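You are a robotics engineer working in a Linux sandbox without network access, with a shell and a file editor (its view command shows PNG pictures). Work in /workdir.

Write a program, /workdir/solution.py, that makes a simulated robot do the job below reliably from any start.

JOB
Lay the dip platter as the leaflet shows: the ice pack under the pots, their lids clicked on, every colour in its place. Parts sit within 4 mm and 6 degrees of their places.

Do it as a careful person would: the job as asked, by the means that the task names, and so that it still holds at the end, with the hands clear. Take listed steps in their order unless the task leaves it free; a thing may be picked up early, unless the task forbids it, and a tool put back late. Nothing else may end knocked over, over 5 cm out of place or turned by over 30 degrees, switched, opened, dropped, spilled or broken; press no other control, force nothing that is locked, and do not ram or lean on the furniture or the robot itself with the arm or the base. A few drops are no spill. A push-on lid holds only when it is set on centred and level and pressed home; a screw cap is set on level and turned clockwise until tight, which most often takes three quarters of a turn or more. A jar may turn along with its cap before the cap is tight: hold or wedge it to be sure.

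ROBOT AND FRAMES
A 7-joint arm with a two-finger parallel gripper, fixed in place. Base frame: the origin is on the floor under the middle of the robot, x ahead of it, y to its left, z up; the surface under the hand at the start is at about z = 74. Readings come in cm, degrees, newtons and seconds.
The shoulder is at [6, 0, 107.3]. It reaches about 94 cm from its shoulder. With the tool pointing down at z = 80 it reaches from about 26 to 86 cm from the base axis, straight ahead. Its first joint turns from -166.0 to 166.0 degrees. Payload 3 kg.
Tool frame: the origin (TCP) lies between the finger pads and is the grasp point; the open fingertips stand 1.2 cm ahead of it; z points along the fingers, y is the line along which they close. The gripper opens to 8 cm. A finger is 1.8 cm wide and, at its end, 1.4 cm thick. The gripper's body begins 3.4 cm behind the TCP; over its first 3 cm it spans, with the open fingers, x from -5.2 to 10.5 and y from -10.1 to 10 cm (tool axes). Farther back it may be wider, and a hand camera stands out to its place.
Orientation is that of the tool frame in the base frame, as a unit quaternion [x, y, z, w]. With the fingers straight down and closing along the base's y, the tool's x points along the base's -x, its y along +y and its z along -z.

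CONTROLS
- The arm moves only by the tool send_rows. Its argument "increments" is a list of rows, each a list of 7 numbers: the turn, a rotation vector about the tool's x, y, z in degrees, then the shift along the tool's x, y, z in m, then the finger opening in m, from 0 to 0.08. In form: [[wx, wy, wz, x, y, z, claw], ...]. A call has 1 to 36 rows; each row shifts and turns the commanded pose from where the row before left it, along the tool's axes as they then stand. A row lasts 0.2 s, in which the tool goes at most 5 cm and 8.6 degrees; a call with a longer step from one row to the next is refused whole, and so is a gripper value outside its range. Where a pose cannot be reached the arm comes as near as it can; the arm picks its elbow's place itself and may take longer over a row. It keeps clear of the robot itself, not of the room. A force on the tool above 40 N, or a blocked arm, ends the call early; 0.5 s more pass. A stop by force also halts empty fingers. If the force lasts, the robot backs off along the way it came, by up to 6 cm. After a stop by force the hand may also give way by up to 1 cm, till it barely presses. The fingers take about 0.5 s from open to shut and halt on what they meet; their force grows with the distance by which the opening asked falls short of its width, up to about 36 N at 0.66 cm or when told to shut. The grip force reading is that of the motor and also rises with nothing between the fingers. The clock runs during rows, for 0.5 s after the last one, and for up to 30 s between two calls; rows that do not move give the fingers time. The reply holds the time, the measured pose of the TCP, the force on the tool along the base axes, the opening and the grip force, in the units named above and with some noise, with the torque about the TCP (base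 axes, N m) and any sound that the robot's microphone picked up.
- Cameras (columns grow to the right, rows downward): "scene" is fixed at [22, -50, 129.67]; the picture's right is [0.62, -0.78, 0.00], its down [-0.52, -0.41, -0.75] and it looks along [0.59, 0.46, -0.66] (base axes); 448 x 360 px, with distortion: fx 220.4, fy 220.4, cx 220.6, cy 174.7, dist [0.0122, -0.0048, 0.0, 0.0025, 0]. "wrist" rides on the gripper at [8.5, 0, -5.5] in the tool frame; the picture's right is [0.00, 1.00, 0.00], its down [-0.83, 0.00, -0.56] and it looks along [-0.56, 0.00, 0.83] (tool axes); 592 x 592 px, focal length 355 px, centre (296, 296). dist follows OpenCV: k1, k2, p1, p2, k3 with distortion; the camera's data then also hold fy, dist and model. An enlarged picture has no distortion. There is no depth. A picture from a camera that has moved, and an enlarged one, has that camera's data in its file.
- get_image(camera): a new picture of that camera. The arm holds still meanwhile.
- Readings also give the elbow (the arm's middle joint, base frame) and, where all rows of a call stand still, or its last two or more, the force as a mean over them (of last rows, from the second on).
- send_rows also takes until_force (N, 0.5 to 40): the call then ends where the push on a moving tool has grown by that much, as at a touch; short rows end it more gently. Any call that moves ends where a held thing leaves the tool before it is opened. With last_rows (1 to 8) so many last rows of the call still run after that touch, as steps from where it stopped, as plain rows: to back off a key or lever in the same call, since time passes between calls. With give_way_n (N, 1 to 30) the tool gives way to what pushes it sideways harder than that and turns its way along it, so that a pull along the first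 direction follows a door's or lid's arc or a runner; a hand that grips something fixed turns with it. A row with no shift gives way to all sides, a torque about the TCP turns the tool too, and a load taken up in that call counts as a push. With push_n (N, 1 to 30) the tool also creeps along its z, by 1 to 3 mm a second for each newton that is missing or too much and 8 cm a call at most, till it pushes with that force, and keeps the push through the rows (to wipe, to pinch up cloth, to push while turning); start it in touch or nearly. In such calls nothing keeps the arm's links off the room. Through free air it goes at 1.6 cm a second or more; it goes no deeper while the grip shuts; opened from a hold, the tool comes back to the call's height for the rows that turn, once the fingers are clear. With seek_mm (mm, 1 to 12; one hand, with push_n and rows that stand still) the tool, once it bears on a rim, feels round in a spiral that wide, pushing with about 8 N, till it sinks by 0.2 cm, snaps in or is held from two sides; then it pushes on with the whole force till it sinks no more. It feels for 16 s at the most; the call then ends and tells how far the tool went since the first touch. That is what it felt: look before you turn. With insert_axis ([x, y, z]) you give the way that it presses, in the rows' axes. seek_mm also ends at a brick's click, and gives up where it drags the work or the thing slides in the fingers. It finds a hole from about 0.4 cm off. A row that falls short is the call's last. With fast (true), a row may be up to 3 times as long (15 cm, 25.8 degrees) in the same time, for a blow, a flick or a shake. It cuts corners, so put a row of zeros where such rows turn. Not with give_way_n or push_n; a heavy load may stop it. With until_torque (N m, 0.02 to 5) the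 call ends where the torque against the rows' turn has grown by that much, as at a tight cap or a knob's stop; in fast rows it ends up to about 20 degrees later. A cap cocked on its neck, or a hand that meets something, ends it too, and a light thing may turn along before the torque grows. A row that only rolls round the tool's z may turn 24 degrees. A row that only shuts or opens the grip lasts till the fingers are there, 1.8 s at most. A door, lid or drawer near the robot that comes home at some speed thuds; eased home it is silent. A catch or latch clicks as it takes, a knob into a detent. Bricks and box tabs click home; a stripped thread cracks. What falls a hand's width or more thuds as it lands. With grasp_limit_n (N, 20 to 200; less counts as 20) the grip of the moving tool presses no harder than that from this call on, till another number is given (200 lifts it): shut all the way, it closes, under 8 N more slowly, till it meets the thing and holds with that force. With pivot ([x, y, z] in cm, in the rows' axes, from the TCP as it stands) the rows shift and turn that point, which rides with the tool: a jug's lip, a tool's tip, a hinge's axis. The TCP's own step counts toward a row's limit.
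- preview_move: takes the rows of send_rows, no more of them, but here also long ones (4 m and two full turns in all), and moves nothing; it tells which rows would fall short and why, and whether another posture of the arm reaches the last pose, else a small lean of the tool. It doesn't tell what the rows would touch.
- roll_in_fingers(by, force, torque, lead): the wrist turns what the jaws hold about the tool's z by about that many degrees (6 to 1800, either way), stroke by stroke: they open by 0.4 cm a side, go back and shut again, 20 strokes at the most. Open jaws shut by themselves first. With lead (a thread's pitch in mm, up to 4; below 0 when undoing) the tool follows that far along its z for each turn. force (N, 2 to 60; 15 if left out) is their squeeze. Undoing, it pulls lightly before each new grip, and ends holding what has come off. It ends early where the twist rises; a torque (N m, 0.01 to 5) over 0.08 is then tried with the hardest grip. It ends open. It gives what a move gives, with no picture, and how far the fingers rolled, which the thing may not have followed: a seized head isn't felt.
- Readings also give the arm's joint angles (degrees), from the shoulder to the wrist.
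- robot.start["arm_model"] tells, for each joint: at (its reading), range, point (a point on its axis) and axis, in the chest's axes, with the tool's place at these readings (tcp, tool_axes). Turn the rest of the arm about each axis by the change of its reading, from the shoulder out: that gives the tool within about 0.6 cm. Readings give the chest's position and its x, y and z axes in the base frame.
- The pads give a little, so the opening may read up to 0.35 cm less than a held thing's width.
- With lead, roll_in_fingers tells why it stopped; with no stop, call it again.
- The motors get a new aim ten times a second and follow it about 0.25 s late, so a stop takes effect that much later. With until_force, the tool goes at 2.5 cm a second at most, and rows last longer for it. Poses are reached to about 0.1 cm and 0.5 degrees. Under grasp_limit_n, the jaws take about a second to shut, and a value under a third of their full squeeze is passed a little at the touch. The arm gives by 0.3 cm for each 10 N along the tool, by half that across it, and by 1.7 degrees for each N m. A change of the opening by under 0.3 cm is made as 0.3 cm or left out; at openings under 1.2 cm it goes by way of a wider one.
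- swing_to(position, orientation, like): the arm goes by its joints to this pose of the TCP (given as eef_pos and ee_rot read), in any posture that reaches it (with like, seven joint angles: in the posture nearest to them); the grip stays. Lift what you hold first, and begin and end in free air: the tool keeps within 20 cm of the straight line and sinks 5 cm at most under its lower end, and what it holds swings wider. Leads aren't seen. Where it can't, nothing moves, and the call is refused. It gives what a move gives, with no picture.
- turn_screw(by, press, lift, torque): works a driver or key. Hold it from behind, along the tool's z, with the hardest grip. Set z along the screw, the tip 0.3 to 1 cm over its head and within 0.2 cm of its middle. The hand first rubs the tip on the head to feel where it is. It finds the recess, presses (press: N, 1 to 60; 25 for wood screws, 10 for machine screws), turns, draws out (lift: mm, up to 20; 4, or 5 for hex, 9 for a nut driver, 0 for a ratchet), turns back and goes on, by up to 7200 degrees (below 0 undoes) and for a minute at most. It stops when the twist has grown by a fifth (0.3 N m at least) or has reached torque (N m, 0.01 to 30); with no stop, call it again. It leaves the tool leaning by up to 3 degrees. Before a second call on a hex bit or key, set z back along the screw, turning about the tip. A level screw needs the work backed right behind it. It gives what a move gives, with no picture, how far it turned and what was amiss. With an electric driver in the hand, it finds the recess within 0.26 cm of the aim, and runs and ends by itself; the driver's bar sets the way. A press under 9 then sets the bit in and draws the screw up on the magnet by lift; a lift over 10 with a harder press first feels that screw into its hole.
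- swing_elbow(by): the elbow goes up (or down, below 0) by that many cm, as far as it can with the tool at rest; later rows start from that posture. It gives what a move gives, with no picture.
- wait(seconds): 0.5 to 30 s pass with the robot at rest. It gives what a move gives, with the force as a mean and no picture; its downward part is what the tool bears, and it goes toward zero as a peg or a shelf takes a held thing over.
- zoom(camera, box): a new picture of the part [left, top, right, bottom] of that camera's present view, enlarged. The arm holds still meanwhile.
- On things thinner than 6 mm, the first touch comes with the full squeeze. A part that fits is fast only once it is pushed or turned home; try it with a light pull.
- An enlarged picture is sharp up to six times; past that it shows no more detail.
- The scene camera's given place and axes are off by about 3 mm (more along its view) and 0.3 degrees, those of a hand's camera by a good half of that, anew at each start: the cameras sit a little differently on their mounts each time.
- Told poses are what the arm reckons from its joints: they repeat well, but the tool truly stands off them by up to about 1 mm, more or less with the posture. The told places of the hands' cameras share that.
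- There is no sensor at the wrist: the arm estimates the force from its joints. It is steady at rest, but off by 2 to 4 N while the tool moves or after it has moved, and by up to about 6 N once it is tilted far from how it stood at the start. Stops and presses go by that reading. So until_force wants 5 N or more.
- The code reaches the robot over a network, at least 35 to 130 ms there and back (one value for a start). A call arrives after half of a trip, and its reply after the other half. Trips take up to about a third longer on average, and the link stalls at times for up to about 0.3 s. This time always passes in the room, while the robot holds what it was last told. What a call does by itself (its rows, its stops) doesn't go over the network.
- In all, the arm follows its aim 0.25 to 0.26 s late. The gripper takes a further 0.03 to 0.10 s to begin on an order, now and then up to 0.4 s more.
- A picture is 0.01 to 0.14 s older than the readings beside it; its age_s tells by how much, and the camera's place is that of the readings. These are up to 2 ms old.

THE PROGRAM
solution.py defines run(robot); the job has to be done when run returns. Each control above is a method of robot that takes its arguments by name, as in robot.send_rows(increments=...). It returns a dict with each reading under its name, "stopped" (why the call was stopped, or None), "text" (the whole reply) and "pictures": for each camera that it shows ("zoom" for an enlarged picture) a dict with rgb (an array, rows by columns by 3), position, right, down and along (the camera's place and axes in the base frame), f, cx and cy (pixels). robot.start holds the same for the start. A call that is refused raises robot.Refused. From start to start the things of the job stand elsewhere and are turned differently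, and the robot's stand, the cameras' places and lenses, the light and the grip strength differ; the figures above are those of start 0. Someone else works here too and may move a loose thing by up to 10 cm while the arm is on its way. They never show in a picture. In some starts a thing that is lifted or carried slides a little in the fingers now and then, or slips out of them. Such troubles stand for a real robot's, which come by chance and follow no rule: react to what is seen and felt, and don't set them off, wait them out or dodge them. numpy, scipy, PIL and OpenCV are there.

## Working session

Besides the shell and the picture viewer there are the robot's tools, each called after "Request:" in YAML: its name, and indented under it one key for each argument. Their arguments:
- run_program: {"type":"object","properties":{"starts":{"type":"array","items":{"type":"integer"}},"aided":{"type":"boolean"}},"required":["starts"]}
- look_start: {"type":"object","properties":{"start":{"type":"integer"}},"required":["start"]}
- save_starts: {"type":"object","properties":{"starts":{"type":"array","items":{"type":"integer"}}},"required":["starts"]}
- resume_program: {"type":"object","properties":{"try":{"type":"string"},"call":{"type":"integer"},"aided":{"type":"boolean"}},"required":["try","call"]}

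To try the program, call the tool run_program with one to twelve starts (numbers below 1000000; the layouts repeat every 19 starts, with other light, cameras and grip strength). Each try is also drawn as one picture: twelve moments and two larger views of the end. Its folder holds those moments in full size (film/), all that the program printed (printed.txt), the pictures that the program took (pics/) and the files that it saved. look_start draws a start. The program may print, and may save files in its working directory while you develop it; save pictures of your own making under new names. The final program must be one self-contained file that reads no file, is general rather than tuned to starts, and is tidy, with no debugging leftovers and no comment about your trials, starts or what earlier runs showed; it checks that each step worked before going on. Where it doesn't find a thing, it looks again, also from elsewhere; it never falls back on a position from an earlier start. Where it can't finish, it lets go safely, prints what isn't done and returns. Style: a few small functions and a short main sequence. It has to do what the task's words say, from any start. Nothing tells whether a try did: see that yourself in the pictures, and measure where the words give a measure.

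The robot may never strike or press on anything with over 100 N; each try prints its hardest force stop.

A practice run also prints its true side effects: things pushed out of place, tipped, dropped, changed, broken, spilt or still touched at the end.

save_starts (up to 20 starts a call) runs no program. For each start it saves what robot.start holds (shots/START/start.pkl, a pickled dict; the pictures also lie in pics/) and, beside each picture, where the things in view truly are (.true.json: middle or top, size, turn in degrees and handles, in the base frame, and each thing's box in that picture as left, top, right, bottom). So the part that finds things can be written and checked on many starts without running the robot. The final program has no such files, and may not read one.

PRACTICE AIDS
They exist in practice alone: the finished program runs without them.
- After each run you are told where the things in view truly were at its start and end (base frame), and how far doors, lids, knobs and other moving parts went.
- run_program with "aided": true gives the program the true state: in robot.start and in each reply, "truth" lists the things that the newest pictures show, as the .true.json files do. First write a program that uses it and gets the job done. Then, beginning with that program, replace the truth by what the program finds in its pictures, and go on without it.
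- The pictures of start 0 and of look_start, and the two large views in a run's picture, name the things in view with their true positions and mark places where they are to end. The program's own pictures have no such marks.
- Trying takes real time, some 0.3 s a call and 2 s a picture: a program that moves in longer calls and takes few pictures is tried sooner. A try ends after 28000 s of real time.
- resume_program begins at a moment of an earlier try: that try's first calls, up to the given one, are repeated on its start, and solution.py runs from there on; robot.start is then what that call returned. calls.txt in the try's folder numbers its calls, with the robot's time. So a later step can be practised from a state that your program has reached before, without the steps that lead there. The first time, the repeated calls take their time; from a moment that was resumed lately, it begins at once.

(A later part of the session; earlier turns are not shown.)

```bash
cd /workdir && sed -n 330,720p solution.py
```

```text
@dataclass(eq=False)
class Thing:
    name: str
    shape: Shape
    pose: np.ndarray = None
    kind: Kind = Kind(wobble=0)
    base: object = None       # what it belongs in or on,
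    place: np.ndarray = None  # and where
    laid: bool = False        # whether it is home there
    pressed: bool = False     # whether it was pressed since it was last put down
    fitting: list = field(default_factory=list)     # the parts that belong in or on it
    detours: int = 0          # how often it was put down elsewhere
    nudges: int = 0           # how often it was drawn towards its place
    strokes: int = 0          # how often it was drawn aside
    misses: list = field(default_factory=list)      # the grasps that failed
    doubts: list = field(default_factory=list)      # where it was thought to be when something went wrong

    @property
    def goal(self):
        return self.base.pose @ self.place

    @property
    def riders(self):
        return [part for part in self.fitting if part.laid]

    def move_to(self, at):
        for rider in self.riders:
            rider.move_to(at @ inv(self.pose) @ rider.pose)
        self.pose = at


def make_parts():
    """The parts by their sort; their places are given by the leaflet."""
    ice = Kind([Grip((0, 0, z), EX, 5.55, z) for z in (0.8, 1.0)], HALF_TURNS, room=0.29, drop=4.0)
    holder = Kind([Grip((0, 4.4, z), way, 1.8, z) for z in (1.4, 1.9) for way in circle(12)[:6]], HALF_TURNS)
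    pot = Kind([Grip((0, 0, z), EX, 4.8, z) for z in (3.8, 4.4)], ALL_TURNS, [flat(), pose(2.4 * EZ, turn(90 * EY))],
               [flat(), *(pose(0.62 * EZ, turn(lean * EX)) for lean in (-15, 15))], short=1.0, feels=True)
    lid = Kind([Grip((0, 0, z), EX, 5.5, 4 * z) for z in (0.75, 1.0, 1.25)], ALL_TURNS, short=0.6, clicks=True)
    lying = [pose((0, -5.6, 0.45), turn(-lean * EX) @ turn(side * EZ)) for lean, side in product((90, 76), (90, -90))]
    handle = [Grip((0, 0, z), way, 0.88, 7 + abs(z - 5) / 2) for z in (1.0, 3.0, 5.0, 6.5) for way in circle(16)[:8]]
    turning = [Grip((0, 0, z), turn(skew * EX) @ EY, abs(skew) / 15, 60) for z, skew in product((1.8, 5.8), (-55, -30, 30, 55))]
    spoon = Kind([Grip((0, 0, 7.7), EX, 0.88, 0), Grip((0, 0, 8.9), EX, 0.7, 4), Grip((0, 0, 9.4), EY, 2.4, 6), *handle, *turning],
                 rests=[flat(), *lying[:2]], stands=lying, seats=[flat(x, y, 0.8) for x, y in SOCKETS],
                 ends=[9.4 * EZ, 1.8 * EZ], short=1.0, feels=True, from_front=True)
    flips = HALF_TURNS + [pose(2.8 * EZ, turn(180 * axis)) for axis in (EX, EY)]
    ways_up = [flat(), pose(4.45 * EZ, turn(-90 * EX) @ turn(180 * EZ)), pose((-1.4, 0, 0.2), turn(90 * EY))]
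    faces = [Grip((0, y, z), EX, 0.4, 2 * (y + z)) for y, z in [(0, 1.4), (0, 2.2), (1.5, 1.9), (3.3, 1.9)]]
    sides = [Grip((0, y, 1.4), turn(skew * EY) @ EZ, 2.8, 8 + abs(skew) / 4, abs(skew) / 41)
             for y, skew in product((0, 2.5), (0, 12, 16, 20, -12, -16, -20)) if y or skew >= 0]
    divider = Kind(faces + sides, flips, ways_up, ways_up[:2], [flat(x, y, 0.8) for x, y in RACKS], short=0.9, room=0.36)
    flanks = [Grip((x, 0, z), turn(skew * EX) @ EY, 3.35, 5 * z + 3 * x + abs(skew) / 2) for x, z, skew in product((0, 2.2), (1.4, 2.0), (0, -20, 20))]
    bundle = Kind([*flanks, Grip((0, 0, 1.8), EX, 7.0, 32), Grip((0, 0, 3.5), EY, 2.3, 36)],
                  HALF_TURNS, wobble=4, room=0.29, drop=2.7, squeeze=20, rolls=True)
    vegetables = {"carrot": "orange", "cucumber": "lime", "pepper": "red", "radish": "ivory", "corn": "yellow"}
    dips = {"green": "herb", "blue": "cream", "red": "salmon"}
    return {
        "ice": [Thing("ice pack", ice_shape(), kind=ice)],
        "holder": [Thing("pot holder", holder_shape(), kind=holder)],
        "pots": [Thing(f"{colour} pot", pot_shape(colour, dip), kind=pot) for colour, dip in dips.items()],
        "lids": [Thing("lid", lid_shape(), kind=lid) for _ in range(3)],
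        "spoons": [Thing("spoon", spoon_shape(), kind=spoon) for _ in range(2)],
        "dividers": [Thing("divider", divider_shape(), kind=divider) for _ in range(4)],
        "bundles": [Thing(f"{name} bundle", bundle_shape(colour), kind=bundle) for name, colour in vegetables.items()],
    }


# ---------------------------------------------------------------- pictures

RANDOM = np.random.default_rng(0)
MODEL_ERROR = 0.06      # how true the models' edges are, in cm


def camera_of(picture):
    return pose(picture["position"], np.column_stack([picture[key] for key in ("right", "down", "along")]))


class View:
    """A picture of the hand's camera, with the camera's pose and the hand that shows in it."""

    def __init__(self, picture, camera, tool, opening, gain=1):
        self.rgb, self.glare = cv2.GaussianBlur(picture["rgb"] * np.float32(gain), (0, 0), 0.8), 255 * np.float32(np.min(gain))
        self.focal, self.centre = picture["f"], np.array([picture["cx"], picture["cy"]]) - 0.5
        self.camera, self.hand = camera, Thing("hand", fingers_shape(round(opening, 1)), tool)
        self.fresh = np.ones(self.rgb.shape[:2], bool)      # where edges are not accounted for

    def project(self, points):
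        local = carry(inv(self.camera), points)
        return self.centre + self.focal * local[..., :2] / np.maximum(local[..., 2:], 0.01)

    def read(self, image, pixels):
        """The image's values at these pixels; zero outside it."""
        u, v = np.moveaxis(np.clip(pixels + 0.5, 0, np.array(image.shape[1::-1]) - 1).astype(int), -1, 0)
        return image[v, u]

    def hidden(self, points, things, margin=0.12):
        hidden = np.zeros(len(points), bool)
        for thing in things:
            back = inv(thing.pose)
            hidden |= thing.shape.hides(carry(back, self.camera[:3, 3]), carry(back, points), margin)
        return hidden

    def since(self, before, ground):
        """The same view with what an earlier one from that place shows too blanked out: its edges, its wood and its white."""
        square = self.camera[:3, 3] + self.camera[:3, 2] * (ground - self.camera[2, 3]) / self.camera[2, 2] + 8 * circle(4)
        warp = cv2.getPerspectiveTransform(np.float32(before.project(square)), np.float32(self.project(square)))
        old, seen = (cv2.warpPerspective(image, warp, self.free.shape[::-1]) for image in (before.detail, np.uint8(before.free)))
        high, low = cv2.dilate(old, np.ones((5, 5))), cv2.erode(old, np.ones((5, 5)))
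        differs = (np.maximum(self.detail - high, low - self.detail) - 0.1 * (high - low)).max(2) > 0.02
        new = (cv2.blur(np.float32(differs), (7, 7)) > 0.12) | (seen == 0)
        view = copy(self)
        view.fresh = new | ((high - low).max(2) < 0.05)
        view.colours = self.colours & (new[..., None] | [name not in ("wood", "white", "beige") for name in COLOURS])
        return view

    def without(self, known, covered):
        """The same view with the edges of the known things and what is behind them blanked out, and the covered things wholly."""
        fresh, depth = np.uint8(self.fresh), np.full((148, 148), 1000.0)
        for thing in known:
            points, ways, _, _ = edges_in_view(self, thing, [])
            cv2.polylines(fresh, self.project(points[:, None] + 0.5 * np.stack([ways, -ways], 1)).round().astype(np.int32), False, 0, 4)
            points = carry(thing.pose, thing.shape.surface[::2])
            cells = np.clip(self.project(points) * 148 / self.free.shape[::-1], 0, 147).astype(int)
            np.minimum.at(depth, (cells[:, 1], cells[:, 0]), norm(points - self.camera[:3, 3], axis=1))
        free = self.free.astype(np.uint8)
        for thing in covered:
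            points = carry(thing.pose, thing.shape.surface[::7])
            points = points[carry(inv(self.camera), points)[:, 2] > 2]
            if len(points):
                cv2.fillConvexPoly(free, cv2.convexHull(self.project(points).astype(np.int32)), 0)
        view = copy(self)
        view.free, view.fresh, view.grain, view.colours = free > 0, fresh > 0, self.grain * fresh, self.colours
        view.depth = free * cv2.resize(cv2.morphologyEx(depth, cv2.MORPH_OPEN, np.ones((3, 3))), free.shape[::-1], interpolation=cv2.INTER_NEAREST)
        return view

    @cached_property
    def free(self):
        """Where the picture shows something other than the fingers."""
        size = self.rgb.shape[1::-1]
        pixels = grid((0, 0, 1), (size[0], size[1], 1), (148, 148, 1))
        far = carry(self.camera, 30 * (pixels - (*self.centre, 0)) / (self.focal, self.focal, 1))
        free = np.pad(~self.hidden(far, [self.hand]).reshape(148, 148)[1:-1, 1:-1], 1)
        return cv2.resize(free.astype(np.uint8), size, interpolation=cv2.INTER_NEAREST) > 0

    @cached_property
    def depth(self):
        """How far one sees at each pixel, at the most."""
        return 1000.0 * self.free

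    @cached_property
    def detail(self):
        """The picture without light and shade."""
        shaded = np.log(self.rgb + 10)
        return shaded - cv2.GaussianBlur(shaded, (0, 0), 4)

    @cached_property
    def grain(self):
        """The way of the edges around each pixel, as a complex number of twice its angle."""
        slope = (cv2.Sobel(self.rgb, -1, 0, 1) - 1j * cv2.Sobel(self.rgb, -1, 1, 0)) / 8
        square = (slope ** 2).sum(2)
        real, imaginary, power = (cv2.GaussianBlur(part, (0, 0), 2.0) for part in (square.real, square.imag, (abs(slope) ** 2).sum(2)))
        return (real + 1j * imaginary) / (power + 15)

    @cached_property
    def colours(self):
        """For each pixel and each of COLOURS, whether the pixel has it."""
        hue, saturation, value = np.split(cv2.cvtColor(np.minimum(self.rgb, self.glare), cv2.COLOR_RGB2HSV), 3, axis=2)
        saturation += 0.25 * (saturation > 0.15) * (np.median(self.rgb, 2, keepdims=True) > self.glare)      # glare washes colours out
        middle, wide, least, most, dark = np.array(list(COLOURS.values()), np.float32).T
        return (abs((hue - middle + 180) % 360 - 180) <= wide) & (least <= saturation) & (saturation <= most) & (value >= dark)


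def colour_share(skin, poses, views):
    """For each pose, the share of the skin that shows in its own colour."""
    points, normals, colour = np.hsplit(skin, [3, 6])
    good, seen = 0, 0.2 * len(points)
    tinted = (colour[:, 0] == list(COLOURS).index("white")) & (abs(poses[:, 2, :3] @ normals.T) < 0.7 * norm(normals, axis=1))
    for view in views:
        eyes = np.einsum("ni,nij->nj", view.camera[:3, 3] - poses[:, :3, 3], poses[:, :3, :3])
        pixels = view.project(points @ poses[:, :3, :3].transpose(0, 2, 1) + poses[:, None, :3, 3])
        shows = (view.read(view.depth, pixels) > norm(eyes[:, None] - points, axis=2) - 1.5) & (eyes @ normals.T >= dot(points, normals))
        colours = view.read(view.colours, pixels)
        matches = colours[:, np.arange(len(points)), colour[:, 0].astype(int)] | tinted & colours[..., -1]
        good, seen = good + (shows & matches).sum(1), seen + shows.sum(1)
    return good / seen


def edge_share(shape, poses, views):
    """For each pose, how well the pictures' edges run along the shape's."""
    chosen = np.linspace(0, len(shape.edges) - 1, 110).astype(int)
    good, seen = 0, 15
    for view in views:
        eyes = np.einsum("ni,nij->nj", view.camera[:3, 3] - poses[:, :3, 3], poses[:, :3, :3])
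        points, ways, shows, _ = shape.outline(eyes, chosen)
        pixels, ahead = (view.project(p @ poses[:, :3, :3].transpose(0, 2, 1) + poses[:, None, :3, 3]) for p in (points, points + 0.05 * ways))
        shows &= view.read(view.depth, pixels) > norm(eyes[:, None] - points, axis=2) - 1.5
        way = unit(ahead - pixels) @ (1, -1j)
        good, seen = good + (shows * (view.read(view.grain, pixels) * way ** 2).real).sum(1), seen + shows.sum(1)
    return good / seen


def scatter(poses, spread, count):
    """So many poses strewn around the given ones."""
    poses = np.array(poses)[np.arange(count) % len(poses)]
    steps = RANDOM.normal(size=(count, 6)) * spread
    poses[:, :3, 3] += steps[:, :3]
    poses[:, :3, :3] = turn(steps[:, 3:]) @ poses[:, :3, :3]
    return poses


def likely_poses(shape, guesses, views, spread, relief=None):
    """Climbs from the best of many guessed poses to the few that suit the pictures best; they rest on the relief."""
    def resting(poses):
        if relief:
            poses[:, 2, 3] += relief.rise(poses, feelers)[:, 0]
        return poses

    def contrast(poses):
        likely = relief.covers(poses @ middle) * np.interp((poses @ middle)[:, 2, 3] - relief.ground, (4, 9), (1, 0.5)) if relief else 1
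        return likely * colour_share(shape.skin, poses, views) * (1 - 0.6 * colour_share(shape.halo, poses, views))

    def merit(poses):
        return contrast(poses) * (0.3 + edge_share(shape, poses, views))

    middle, feelers = pose(shape.surface.mean(0)), RANDOM.choice(shape.surface, 70)
    shares = np.concatenate([contrast(resting(part)) for part in np.array_split(guesses, len(guesses) // 5000 + 1)])
    poses = guesses[np.argsort(-shares)[:min(12000, 1500 + (shares > 0.6 * shares.max()).sum())]]
    merits = np.concatenate([merit(part) for part in np.array_split(poses, 4)])
    for keep, scale in (200, 1.0), (120, 0.8), (80, 0.6), (60, 0.4), (50, 0.3), (40, 0.2):
        best = np.argsort(-merits)[:keep]
        tried = np.concatenate([poses[best], resting(scatter(poses[best] @ middle, scale * spread, 9 * keep) @ inv(middle))])
        merits = merit(tried).reshape(10, keep)
        poses, merits = tried[merits.argmax(0) * keep + np.arange(keep)], merits.max(0)
    distinct = []
    for at in poses[np.argsort(-merits)]:
        if all(gap(at @ middle, other @ middle)[0] > 0.8 for other in distinct):
            distinct.append(at)
    return distinct[:5]


def edges_in_view(view, thing, others):
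    """The thing's edge points that the view shows, their ways along and out, and their share of all that face it."""
    eye, axes = carry(inv(thing.pose), view.camera[:3, 3]), thing.pose[:3, :3]
    points, ways, facing, outward = thing.shape.outline(eye)
    facing &= ~thing.shape.hides(eye, points, -0.05)
    points = carry(thing.pose, points)
    shows = facing & (abs(view.project(points) / view.rgb.shape[1::-1] - 0.5) < 0.49).all(1)
    shows[shows] = ~view.hidden(points[shows], others) & view.read(view.fresh, view.project(points[shows]))
    return points[shows], ways[shows] @ axes.T, outward[shows] @ axes.T, shows.sum() / max(facing.sum(), 1)


def edge_marks(view, thing, others, frame, reach):
    """For the thing's edge points in view: how a step in frame moves them across the edge (pixels),
    and the offsets and strengths of the nearby edges in the picture."""
    points, ways, outward, _ = edges_in_view(view, thing, others)
    if not len(points):
        return np.zeros((0, 14))
    pixels = view.project(points)
    along = unit(view.project(points + 0.01 * ways) - pixels)
    across = along[:, ::-1] * (1, -1)
    side = np.sign(dot(view.project(points + 0.01 * outward) - pixels, across))[:, None]
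    by_shift = np.column_stack([dot(view.project(points + 0.01 * axis) - pixels, across) / 0.01 for axis in frame[:3, :3].T])
    by_turn = np.radians(np.cross(carry(inv(frame), points), by_shift))
    span = min(reach * norm(by_shift, axis=1).mean(), 40) + 3
    offsets = np.arange(-span, span, 0.34)
    strip = (pixels[:, None] + offsets[:, None] * across[:, None]).astype(np.float32)
    profile = sum(cv2.remap(view.rgb, strip + np.float32(k * along[:, None]), None, cv2.INTER_CUBIC, borderMode=cv2.BORDER_REPLICATE) for k in (-2, 0, 2)) / 3
    slope = norm(profile[:, 4:] - profile[:, :-4], axis=2)
    peaks = (slope[:, 1:-1] * (slope[:, 1:-1] >= slope[:, 2:]) * (slope[:, 1:-1] > slope[:, :-2])) ** 2
    peaks *= view.read(view.fresh, strip[:, 3:-3]) / (peaks + 60)
    if thing.shape.plain:
        own = view.colours[..., int(thing.shape.skin[0, 6])]
        inside, outside = (view.read(own, strip[:, 3:-3] + k * (side * across)[:, None]) for k in (-2.5, 2.5))
        bounding = peaks * (inside & ~outside)
        peaks = np.where(bounding.max(1, keepdims=True) > 0.3, np.maximum(bounding, 0.15 * peaks), peaks)
    strongest = np.argsort(-peaks, axis=1)[:, :4]
    blur = np.maximum(MODEL_ERROR * norm(by_shift, axis=1, keepdims=True), 1)
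    return np.hstack([np.hstack([by_shift, by_turn, offsets[3:-3][strongest]]) / blur, np.take_along_axis(peaks, strongest, 1)])


def best_step(marks, spread, so_far, starts, widest):
    """The step that lays most edge points on edges of the picture, and the share that then lie on one;
    in that share, few edges that run one way count as much as many that run another."""
    moves, offsets, strengths = np.hsplit(marks, [6, 10])
    steps = RANDOM.normal(size=(starts, 6)) * spread * np.linspace(0, 1, starts)[:, None]
    for width in np.geomspace(widest, 1.0, 9):
        miss = offsets - (steps @ moves.T)[..., None]
        near = strengths * np.exp(-0.5 * (miss / width) ** 2)
        total = near.sum(2) + 0.1
        stiffness = (moves.T * (1 - 0.1 / total)[:, None]) @ moves + np.diag((2 * width / spread) ** 2)
        pull = ((near * miss).sum(2) / total) @ moves - (steps + so_far) * (2 * width / spread) ** 2
        steps += np.linalg.solve(stiffness, pull[..., None])[..., 0]
    best = np.argmax(np.log(total).sum(1) - 2 * (((steps + so_far) / spread) ** 2).sum(1))
    ways = unit(moves[:, :3])
    weights = dot(ways @ inv(ways.T @ ways + (4 + len(ways) / 12) * np.eye(3)), ways)
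    return steps[best], near[best].max(1) @ weights / max(weights.sum(), 1.6)


def fit(thing, views, others, spread, frame=None):
    """The thing's pose near the present one that suits the pictures' edges best, and how well.
    spread is how far it may be off, in the axes of frame."""
    frame = pose(thing.pose[:3, 3]) if frame is None else frame
    spread, total = np.array(spread, float), np.zeros(6)
    moved = Thing(thing.name, thing.shape, thing.pose)
    reach = 2.5 * spread[:3].max() + 4 * np.radians(spread[3:].max())
    for scale, starts, widest in (1, 120, 4.0), (0.25, 1, 2.0), (0.1, 1, 1.2):
        marks = np.vstack([edge_marks(view, moved, others + [view.hand] * (thing.name != "fingers"), frame, scale * reach) for view in views])
        if len(marks) < 8:
            return thing.pose, 0.0
        step, share = best_step(marks, spread, total, starts, widest)
        total += step
        moved.pose = frame @ nudged(pose(), total) @ inv(frame) @ thing.pose
    return moved.pose, share


# ---------------------------------------------------------------- what is known of the table

class Relief:
    """How high the things stand, as maps in which they are grown sideways by each of MARGINS."""
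    MARGINS, CELL = (0, 0.1, 0.3, 0.6, 1.4), 0.1
    CORNER, SIZE = np.array([-50, -65]), np.array([900, 1300])

    def __init__(self, station, things):
        self.back, self.ground = inv(station), station[2, 3]
        points = carry(self.back, np.vstack([carry(thing.pose, thing.shape.surface) for thing in things]))
        heights = np.zeros(self.SIZE, np.float32)
        np.maximum.at(heights, self.cells(points), points[:, 2].astype(np.float32))
        heights = cv2.morphologyEx(heights, cv2.MORPH_CLOSE, np.ones((3, 3)))
        brushes = [cv2.getStructuringElement(cv2.MORPH_ELLIPSE, (round(2 * margin / self.CELL) + 1,) * 2) for margin in self.MARGINS]
        self.maps = np.dstack([cv2.dilate(heights, brush) for brush in brushes])

    def cells(self, points):
        return tuple(np.moveaxis(np.clip((points[..., :2] - self.CORNER) / self.CELL + 0.5, 0, self.SIZE - 1).astype(int), -1, 0))

    def covers(self, poses):
        """Whether the poses are over the table."""
        return (abs((self.back @ poses)[..., :2, 3] - (-8, 0)) < (38, 46)).all(-1)

    def bears(self, at, points):
        """Whether the points, at this pose, have something close under them on all sides of their middle."""
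        points = carry(self.back @ at, points)
        borne = points[self.maps[self.cells(points)][:, 2] > points[:, 2] - 0.5] - points.mean(0)
        return (borne @ circle(8).T).max(0, initial=-1).min() > 0

    def rise(self, poses, points):
        """How far each pose must rise for its points to clear everything, for each margin."""
        poses = (self.back @ poses).astype(np.float32)
        points = np.float32(points) @ poses[:, :3, :3].transpose(0, 2, 1) + poses[:, None, :3, 3]
        return (self.maps[self.cells(points)] - points[..., 2:]).max(1)


def strewn(station, low, high, count, rest=flat()):
    """Guessed poses all over a region of the table."""
    poses = np.tile(rest, (count, 1, 1))
    poses[:, :3, :3] = turn(np.outer(RANDOM.uniform(0, 360, count), EZ)) @ poses[:, :3, :3]
    poses[:, :2, 3] += RANDOM.uniform(low, high, (count, 2))
    return station @ poses


def judged(thing, at, views, others, spread):
    """The fitted pose near at, and how surely the thing is there."""
    at, share = fit(Thing(thing.name, thing.shape, at), views, others, spread)
    return at, share * min(1, 0.5 + colour_share(thing.shape.skin, at[None], views)[0])


def best_pose(thing, guesses, views, others, relief=None):
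    """The pose near any of the guesses that suits the pictures best, and how surely."""
    wobble = thing.kind.wobble
    found = []
    for at in likely_poses(thing.shape, guesses, views, np.array([1, 1, 0.4, wobble, wobble, 6]), relief):
        found.append(judged(thing, at, views, others, (0.6, 0.6, 0.3, 0.3 + wobble, 0.3 + wobble, 3)))
    return max(found, key=lambda pair: pair[1])


class Table:
    """The things on the table, where they were last seen."""
    SURE = 0.36

    def __init__(self):
        self.boards, self.platter = Thing("boards", boards_shape()), Thing("platter", platter_shape())
        self.leaflet, self.parts = Thing("leaflet", leaflet_shape()), make_parts()
        self.loose = sum(self.parts.values(), [])
        self.things = [self.boards, self.platter, self.leaflet, *self.loose]
        self.first_views, self.first_finds = [], []     # how it all looked at the start

    def others(self, *without):
        return [thing for thing in self.things if thing.pose is not None and thing not in without]

    def relief(self, *without):
        return Relief(self.boards.pose, self.others(*without))
```

View /workdir/runs/034_start103/film.png

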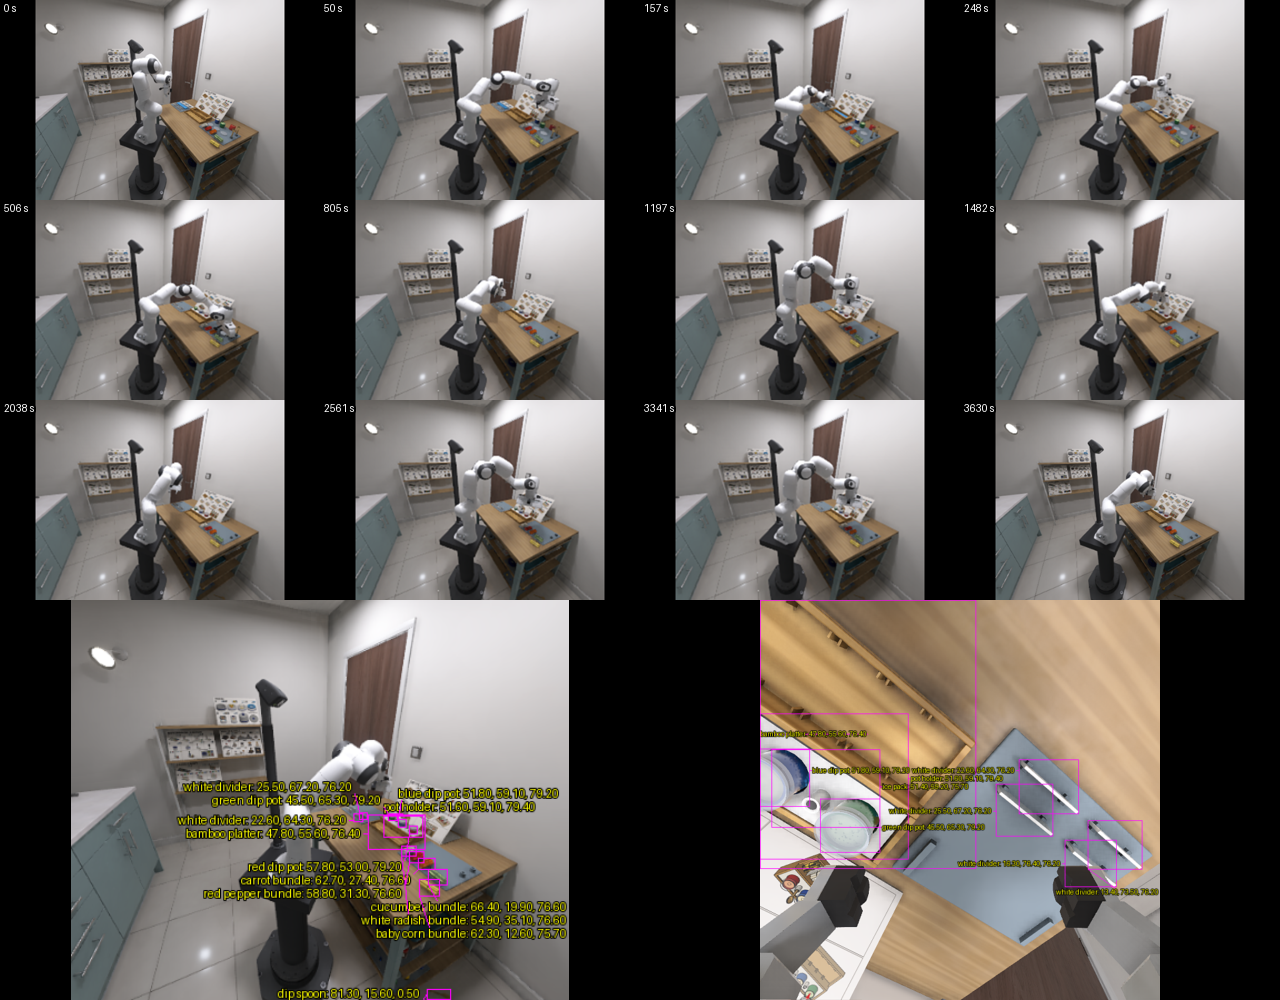

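```bash
cd /workdir && sed -n 720,1080p solution.py
```

```text
        return Relief(self.boards.pose, self.others(*without))

    def floor_under(self, points):
        """The height of the table, the board or the platter's floor there."""
        table, raised = self.boards.pose[2, 3], False
        for thing in [thing for thing in (self.boards, self.platter) if thing.pose is not None]:
            inside = carry(inv(thing.pose), np.atleast_2d(points) * (1, 1, 0) + (table + 0.4) * EZ)
            raised |= thing.shape.hides(inside, inside, 0)
        return table + 0.8 * raised

    def guesses(self, thing):
        """Lots of guessed poses, in a batch for each way that the thing can lie, each with what it may rest on."""
        station = self.boards.pose
        if thing is self.platter:
            yield scatter([station], (5, 5, 0, 0, 0, 12), 5000), None
        elif thing is self.leaflet:
            yield scatter([station @ pose((15, 0, 0.1), turn(-60 * EY))], (4, 7, 0, 0, 0, 10), 5000), None
        else:
            middle, rests = pose(thing.shape.surface.mean(0)), thing.kind.rests
            overhanging = [part for part in self.parts["pots"] + self.parts["lids"] if part.laid]
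            batches = [(rest, 0, []) for rest in rests] + [(rests[-1], 30, [])] + [(rests[-1], 12, overhanging)] * bool(overhanging)
            for rest, tumble, ignored in batches:
                poses = scatter(strewn(station, (-42, -46), (22, 46), 90000, rest @ middle), (0, 0, 0, tumble, tumble, 0), 90000)
                if thing.pose is not None:
                    poses[::2, :2, 3] = (thing.pose @ middle)[:2, 3] + RANDOM.normal(size=(45000, 2)) * RANDOM.choice((2.5, 7, 7), (45000, 1))
                yield poses @ inv(middle), self.relief(thing, *thing.riders, *ignored)

    def search(self, thing, views):
        """Looks for the thing in its stands and in its place, then all over these views."""
        def rank(find):
            at, sure = find
            tilt = gap(at, self.at_rest(thing, at)[0])[1]
            toppling = tilt > 15 and not ground.bears(at, thing.shape.surface)
            return sure - 0.12 * (toppling + sum(gap(at, doubt)[0] < 2 for doubt in thing.doubts)) - min(0.002 * tilt, 0.06)

        def news(view):
            for old in self.first_views:
                if thing in self.loose and (gap(old.camera, view.camera) < 2).all():
                    return view.since(old.without([], [find for find in self.first_finds if find.name == thing.name]), self.boards.pose[2, 3] + 1)
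            return view

        others, ground = self.others(thing, *thing.riders), self.relief(thing, *thing.riders)
        blanked = [news(view).without(others, [other for other in others if other is self.leaflet or other.name == thing.name]) for view in views]
        homes = [self.boards.pose @ seat for seat in thing.kind.seats] + ([thing.goal, thing.pose] if thing.base else [])
        found = [(at, sure + 0.05) for at, sure in (judged(thing, home, blanked, others, (0.3, 0.3, 0.1, 1, 1, 2)) for home in homes)]
        for guesses, relief in self.guesses(thing):
            if max(map(rank, found), default=0) < (0.8 if self.first_views else 0.55):
                found.append(best_pose(thing, guesses, blanked, others, relief))
        return any(self.settle(thing, at, views) for at, sure in sorted(found, key=rank, reverse=True) if sure > self.SURE + 0.1)

    def confirm(self, thing, views, spread=0.35):
        """Whether the thing is about where it was; refines its pose."""
        tilt = 1 + thing.kind.wobble / 2
        at, sure = judged(thing, thing.pose, views, self.others(thing), (spread, spread, spread, tilt, tilt, 8 * spread))
        return sure > self.SURE and self.settle(thing, at, views)

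    def at_rest(self, thing, at):
        """The nearest pose in which the thing lies level on the ground, and the least height at which it may be as it is."""
        rest = max((rest @ twin for rest, twin in product(thing.kind.rests, thing.kind.twins)), key=lambda rest: at[2, :3] @ rest[2, :3])
        middle, points = pose(carry(at, thing.shape.surface.mean(0))), carry(at, thing.shape.surface[::5])
        floors = self.floor_under(points) if thing.kind.grips else np.full(len(points), self.boards.pose[2, 3])
        level = nudged(middle, np.r_[0, 0, 0, np.degrees(np.cross(at[:3, :3] @ rest[2, :3], EZ))]) @ inv(middle) @ at
        level[2, 3] = np.median(floors) + rest[2, 3]
        return level, at[2, 3] + (floors - points[:, 2]).max()

    def settle(self, thing, at, views):
        """Takes the thing to stand in its stand or lie level on what is under it, unless the pictures speak against that.
        False if it would hang in the air or be off the table."""
        middle = pose(thing.shape.surface.mean(0))
        sight = (views[-1].camera - at @ middle)[:3, 3]
        level, lowest = self.at_rest(thing, at)
        options = [(shifted(at, sight / sight[2] * max(0, lowest - at[2, 3])), thing.kind.wobble / 3 + 0.1, 1.5, 0)]
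        for height in [level[2, 3]] + ([thing.goal[2, 3]] if thing.base and gap(at, thing.goal)[0] < 4 else []):
            start = shifted(level, (height - level[2, 3]) * EZ)
            sink = ((start - at) @ middle)[2, 3]
            if gap(start, at)[1] < 14 and abs(sink) < 1.3:
                options.append((shifted(start, sight * (1, 1, 0) / sight[2] * sink), 0.01, 1.5, 0.12))
        for seat in (self.boards.pose @ seat for seat in thing.kind.seats):
            if gap(seat @ middle, at @ middle)[0] < 2:
                known = thing.pose is not None and gap(thing.pose, seat)[0] < 1
                options.append((flat(*seat[:3, 3], yaw_of(thing.pose if known else seat)), 0.01, 0.3, 0.06 if thing.misses else 0.2))
        others = self.others(thing)
        fitted = [(*judged(thing, start, views, others, (0.2, 0.2, 0.01 + lean / 20, lean, lean, yaw)), bonus) for start, lean, yaw, bonus in options]
        at = max(fitted, key=lambda option: option[1] + option[2])[0]
        if thing.kind.rolls:
            at = at @ middle @ pose(axes=turn(-np.degrees(np.arctan2(at[2, 1], at[2, 2])) * EX)) @ inv(middle)
        relief = self.relief(thing)
        if not relief.covers(at @ middle) or relief.rise(at[None], thing.shape.surface[::5])[0, 2] < -0.8:
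            return False
        thing.move_to(min((at @ twin for twin in thing.kind.twins), key=lambda at: gap(at, thing.goal)[1]) if thing.base else at)
        return True

    def refresh(self, views, but=None):
        """Brings the poses of the things that these views should show up to date; gives those that are gone."""
        gone = []
        for thing in self.others(self.boards, but):
            if max(edges_in_view(view, thing, [view.hand, *self.others(thing)])[-1] for view in views) > 0.4:
                if not (self.confirm(thing, views) or self.search(thing, views)):
                    gone.append(thing)
        return gone


# ---------------------------------------------------------------- the arm

SHOULDER = np.array([6, 0, 107.3])


class Setback(Exception):
    """A step did not work."""


def tool_at(x, y, z, heading, lean_x=0.0, lean_y=0.0):
    return pose((x, y, z), turn((lean_x, lean_y, 0)) @ turn(heading * EZ) @ DOWN)


def wrist_turn(tools):
    """How far the hand is turned from facing away from the robot, and that bearing."""
    bearing = np.degrees(np.arctan2(tools[..., 1, 3], tools[..., 0, 3]))
    heading = np.degrees(np.arctan2(-tools[..., 1, 0] - tools[..., 0, 1], tools[..., 1, 1] - tools[..., 0, 0]))
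    return (heading - bearing + 135) % 360 - 135, bearing


def stance(tool):
    """The arguments of tool_at for this pose; between two of them the wrist stays within its range."""
    heading = sum(wrist_turn(tool))
    return np.r_[tool[:3, 3], heading, between(tool_at(0, 0, 0, heading), tool)[3:5]]


def strain(tools):
    """How awkward each pose is for the arm; infinite where it is out of reach."""
    fingers = tools[:, :3, 2]
    flange = tools[:, :3, 3] - 20.7 * fingers - SHOULDER
    reach = np.hypot(dot(flange, fingers), norm(np.cross(flange, fingers), axis=1) - 8.8)
    lean, (twist, _) = np.degrees(np.arccos(np.clip(-fingers[:, 2], -1, 1))), wrist_turn(tools)
    cost = (lean / 14) ** 2 + (twist / 150) ** 2 + 2 * np.maximum(reach - 68.5, 0)
    return np.where((25 + lean / 4.5 < reach) & (reach < 70.3) & (lean < 58) & (abs(twist - 46) < 146 - lean / 4), cost, np.inf)


def within_reach(tool):
    """The pose, drawn in towards the robot if it is too far off."""
    while np.isinf(strain(tool[None])[0]) and norm(tool[:2, 3]) > 60:
        tool = shifted(tool, -0.5 * unit(tool[:3, 3] * (1, 1, 0)))
    return tool


def hand_points(opening):
    return np.vstack([fingers_shape(round(opening, 1)).surface, palm_shape().surface])


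class Arm:
    def __init__(self, robot):
        self.robot, self.opening, self.load, self.heard = robot, 8.0, None, ""
        self.note(robot.start)
        self.aim = self.pose
        self.mount = inv(self.pose) @ camera_of(robot.start["pictures"]["wrist"])
        self.camera_fix, self.gain, self.tangled = pose(), 1.0, False

    def note(self, reply):
        self.pose = pose(reply["eef_pos"], Rotation.from_quat(reply["ee_rot"]).as_matrix())
        self.width, self.force = reply["width"], np.array(reply["wrist_force"])
        self.heard += str(reply.get("heard") or "")

    def follow(self, path, **options):
        """Runs through the poses, one to a row. False if a force stopped it."""
        steps = [(between(a, b).reshape(2, 3) @ a[:3, :3]) for a, b in zip([self.aim, *path], path)]
        rows = [[*swing, *shift / 100, self.opening / 100] for shift, swing in steps]
        for first in range(0, len(rows), 36):
            reply = self.robot.send_rows(increments=np.array(rows[first:first + 36]).tolist(), **options)
            self.note(reply)
            self.aim = self.pose if reply["stopped"] or "push_n" in options else path[first:first + 36][-1]
            if self.load and (self.width < 0.5 * self.load.width or "left the tool" in str(reply["stopped"])):
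                self.load.part.pose, self.load = self.pose @ self.load.pose, None
                raise Setback("it slipped out of the fingers")
            if reply["stopped"]:
                return False
        return True

    def move(self, goal, step=4.0):
        """Goes straight to goal, easing in and out."""
        a, b = stance(self.aim), stance(goal)
        count = int(1.5 * max(norm(b[:3] - a[:3]) / step, norm(b[3:] - a[3:]) / 7.5)) + 2
        shares = np.linspace(0, 1, count + 1)[1:]
        if not self.follow([tool_at(*(a + (b - a) * share)) for share in shares ** 2 * (3 - 2 * shares)]):
            raise Setback("the hand met something")
        if (gap(self.pose, goal) > (0.8, 4)).any():
            self.aim, self.tangled = self.pose, True
            raise Setback("the arm fell short")

    def move_exactly(self, goal):
        self.move(goal, 1.5)
        for _ in range(2):
            if (gap(self.pose, goal) > (0.04, 0.3)).any():
                self.follow([nudged(self.aim, between(self.pose, goal))] * 2)

    def lower(self, depth, step=0.25):
        """Goes down by depth or until it touches; tells how much of the way is left."""
        count, floor = int(depth / step) + 1, self.pose[2, 3] - depth
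        self.follow([shifted(self.aim, -depth * (k + 1) / count * EZ) for k in range(count)], until_force=6)
        return self.pose[2, 3] - floor

    def feel_in(self):
        """Feels round for the way down where the held part bears on a rim; tells how far it sank."""
        height = self.pose[2, 3]
        self.follow([self.aim] * 2, push_n=9, seek_mm=4, insert_axis=(-self.aim[2, :3]).tolist())
        return height - self.pose[2, 3]

    def lift(self, height):
        self.move(within_reach(shifted(self.aim, height * EZ)), 1.5)

    def grip(self, opening, **options):
        self.opening = opening
        self.follow([self.aim], **options)

    def untangle(self, height):
        """Takes the hand up to this height and swings the arm back into the posture that it began in."""
        start = self.robot.start
        with suppress(Setback):
            self.lift(max(height - self.pose[2, 3], 0))
        if self.pose[2, 3] > height - 8:
            with suppress(self.robot.Refused):
                self.note(self.robot.swing_to(position=[*start["eef_pos"][:2], height], orientation=start["ee_rot"], like=start["joint angles"]))
        self.aim, self.tangled = self.pose, False

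    def travel(self, goal, relief, floor=6.5):
        """Goes up, across and down to goal, just high enough to clear everything and to keep so far over the table."""
        if self.tangled:
            self.untangle(relief.ground + 34)
        a, b = stance(self.aim), stance(goal)
        points = hand_points(max(self.width, self.opening))
        if self.load:
            points = np.vstack([points, carry(self.load.pose, self.load.part.shape.surface[::3])])
        way = np.array([tool_at(*at) for at in np.linspace(a, b, 40)])
        height = max((way[:, 2, 3] + relief.rise(way, points)[:, -1]).max() + 1.5, relief.ground + floor - (way[:, 2, :3] @ points.T).min())
        for at in a, b:
            self.move(within_reach(tool_at(*at[:2], max(height, at[2]), *at[3:])))
        if height > b[2]:
            self.move(goal, 2.0)

    def picture(self):
        self.note(self.robot.wait(seconds=0.5))
        self.aim = self.pose
        return self.robot.get_image(camera="wrist")["pictures"]["wrist"]

    def view_of(self, picture):
        camera = camera_of(picture)
        return View(picture, camera @ self.camera_fix, camera @ inv(self.mount), self.width, self.gain)

    def look(self):
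        return self.view_of(self.picture())

    def pose_to_see(self, point, distance, axes):
        """The pose with these axes from which the camera looks at the point."""
        return pose(point - axes @ carry(self.mount, distance * EZ), axes)


# ---------------------------------------------------------------- looking the table over

VANTAGES = [(-24, 24, 36, -25, 0), (-1, 30, 32, -12, 0), (0, 0, 30, -12, 0),      # x, y, distance, lean, heading
            (11, 0, 30, -20, 80), (2, -30, 34, -12, 0), (-21, -28, 36, -25, 0)]


def calibrate(arm, pictures):
    """Corrects the camera's given place by where the fingers show."""
    fixes = []
    for view in map(arm.view_of, pictures):
        seen, _ = fit(Thing("fingers", finger_edges(arm.width), view.hand.pose), [view], [], [0.2] * 3 + [0.1] * 3, view.camera)
        fixes.append(between(pose(), inv(view.camera) @ view.hand.pose @ inv(seen) @ view.camera))
    arm.camera_fix = arm.camera_fix @ nudged(pose(), np.median(fixes, 0))


def find_boards(arm, table):
    """Finds the grey boards from high up, and takes the white balance from them."""
    boards, pictures = table.boards, []
    arm.lift(114 - arm.pose[2, 3])
    for bearings in (-40, 5, 50), (75, 28, -18, -65):
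        for bearing in bearings:
            arm.move(flat(6, yaw=bearing) @ tool_at(44, 0, 116, 0, 0, 8))
            pictures.append(arm.picture())
        calibrate(arm, pictures)
        views = [arm.view_of(picture) for picture in pictures]
        guesses = strewn(flat(z=74), (15, -70), (90, 80), 200000)
        boards.pose, sure = best_pose(boards, guesses[dot(guesses[:, :2, 0], unit(guesses[:, :2, 3])) > 0.6], views, [])
        if sure > 0.45:
            boards.pose = flat(*boards.pose[:3, 3], yaw_of(boards.pose))
            grey = carry(boards.pose, boards.shape.skin[boards.shape.skin[:, 6] == 0, :3])
            samples = [view.read(view.rgb, view.project(grey))[view.read(view.free, view.project(grey))] for view in views]
            arm.gain = BOARD_GREY / np.median(np.vstack(samples), 0)
            return [arm.view_of(picture) for picture in pictures]
    raise Setback("the boards were not found")


def look_from(arm, table, point, distance, lean, heading=0):
    """A view of a point that is given in the boards' frame."""
    station = table.boards.pose
    tool = arm.pose_to_see(carry(station, point), distance, (station @ tool_at(0, 0, 0, heading) @ pose(axes=turn(-lean * EY)))[:3, :3])
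    with suppress(Setback):
        arm.travel(within_reach(tool), table.relief())
    return arm.look()


def survey(arm, table, things, views=()):
    """Finds these things, looking again from other sides for those that do not show."""
    views = list(views)
    for aside in 0, 35, -35:
        arm.grip(8.0)
        new = [look_from(arm, table, (x, y, 2), distance, lean, heading + aside) for x, y, distance, lean, heading in VANTAGES]
        table.boards.pose, _ = fit(table.boards, new[1:], table.others(table.boards), (0.5, 0.5, 0.3, 0.01, 0.01, 0.6))
        things = [thing for thing in things if not table.search(thing, views[-2:] + new)]
        views += new
        if not things:
            return views
    raise Setback(f"the {things[0].name} was not found")


def best_order(view, leaflet, things, spots, size):
    """The things in the order in which their colours show at these spots of the leaflet's drawing."""
    def colour_at(points):
        return view.read(view.rgb, view.project(carry(leaflet.pose, DRAWING + DRAWING_SCALE * points))).mean(0)

    paper = colour_at(np.vstack([grid((-8, y, 0), (8, y, 0), (9, 1, 1)) for y in (-17, 17)]))
    patches = np.float32([[colour_at(spot + grid(-size, size, (7, 7, 1))) / paper for spot in spots]])
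    hue, saturation, _ = cv2.cvtColor(patches, cv2.COLOR_RGB2HSV)[0].T
    known = np.array([list(COLOURS.values())[int(thing.shape.skin[-1, 6])] for thing in things])
    miss = abs(saturation * np.exp(1j * np.radians(hue)) - (known[:, 2:4].mean(1) * np.exp(1j * np.radians(known[:, 0])))[:, None]) ** 2
    order = min(permutations(range(len(things))), key=lambda order: miss[order, range(len(spots))].sum())
    return [things[k] for k in order]


def read_leaflet(arm, table):
    """Gives every part its place, the coloured ones as the leaflet's view from above has them."""
    leaflet, platter, parts = table.leaflet, table.platter, table.parts
    for heading in 0, 20, -20:
        view = look_from(arm, table, carry(inv(table.boards.pose) @ leaflet.pose, DRAWING), 28, 15, heading)
        if table.confirm(leaflet, [view]) or table.search(leaflet, [view]):
            break
    else:
        raise Setback("the leaflet could not be read")
    holes, lanes = grid((0, -8.8, 0), (0, 8.8, 0), (1, 3, 1)), grid((-4.6, -10.56, 0.8), (-4.6, 10.56, 0.8), (1, 5, 1))
    parts["pots"] = best_order(view, leaflet, parts["pots"], holes + 5 * EX, np.array([1, 1, 0]))
    parts["bundles"] = best_order(view, leaflet, parts["bundles"], lanes * (1, 1, 0), np.array([2.5, 1, 0]))
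    holder, = parts["holder"]
    places = {
        "ice": [(platter, flat(5, 0, 0.8))], "holder": [(platter, flat(5, 0, 4))],
        "pots": [(holder, pose(hole - 1.4 * EZ)) for hole in holes], "lids": [(pot, flat(z=4.45)) for pot in parts["pots"]],
        "spoons": [(holder, flat(0, y, -1.4)) for y in (4.4, -4.4)], "dividers": [(platter, flat(-4.6, y, 0.8, 90)) for y in SLOTS],
        "bundles": [(platter, pose(lane)) for lane in lanes],
    }
    for sort in parts:
        for part, (base, place) in zip(parts[sort], places[sort]):
            part.base, part.place = base, place
            base.fitting.append(part)


# ---------------------------------------------------------------- choosing a grasp

PLAYS = {2: -1, 1: 0, 0.5: 3, 0.25: 12}              # how much wider than the part the fingers open, and its drawback
TIGHTNESS = np.array([np.inf, 12, 6, 2.5, 0.8, 0])   # the drawback of clearing none, one or more of the margins
TIPS = flat(z=-1.2)                                  # the tool as seen from the fingertips
DETOUR = 14                                          # that of putting a part down for a new grasp
```

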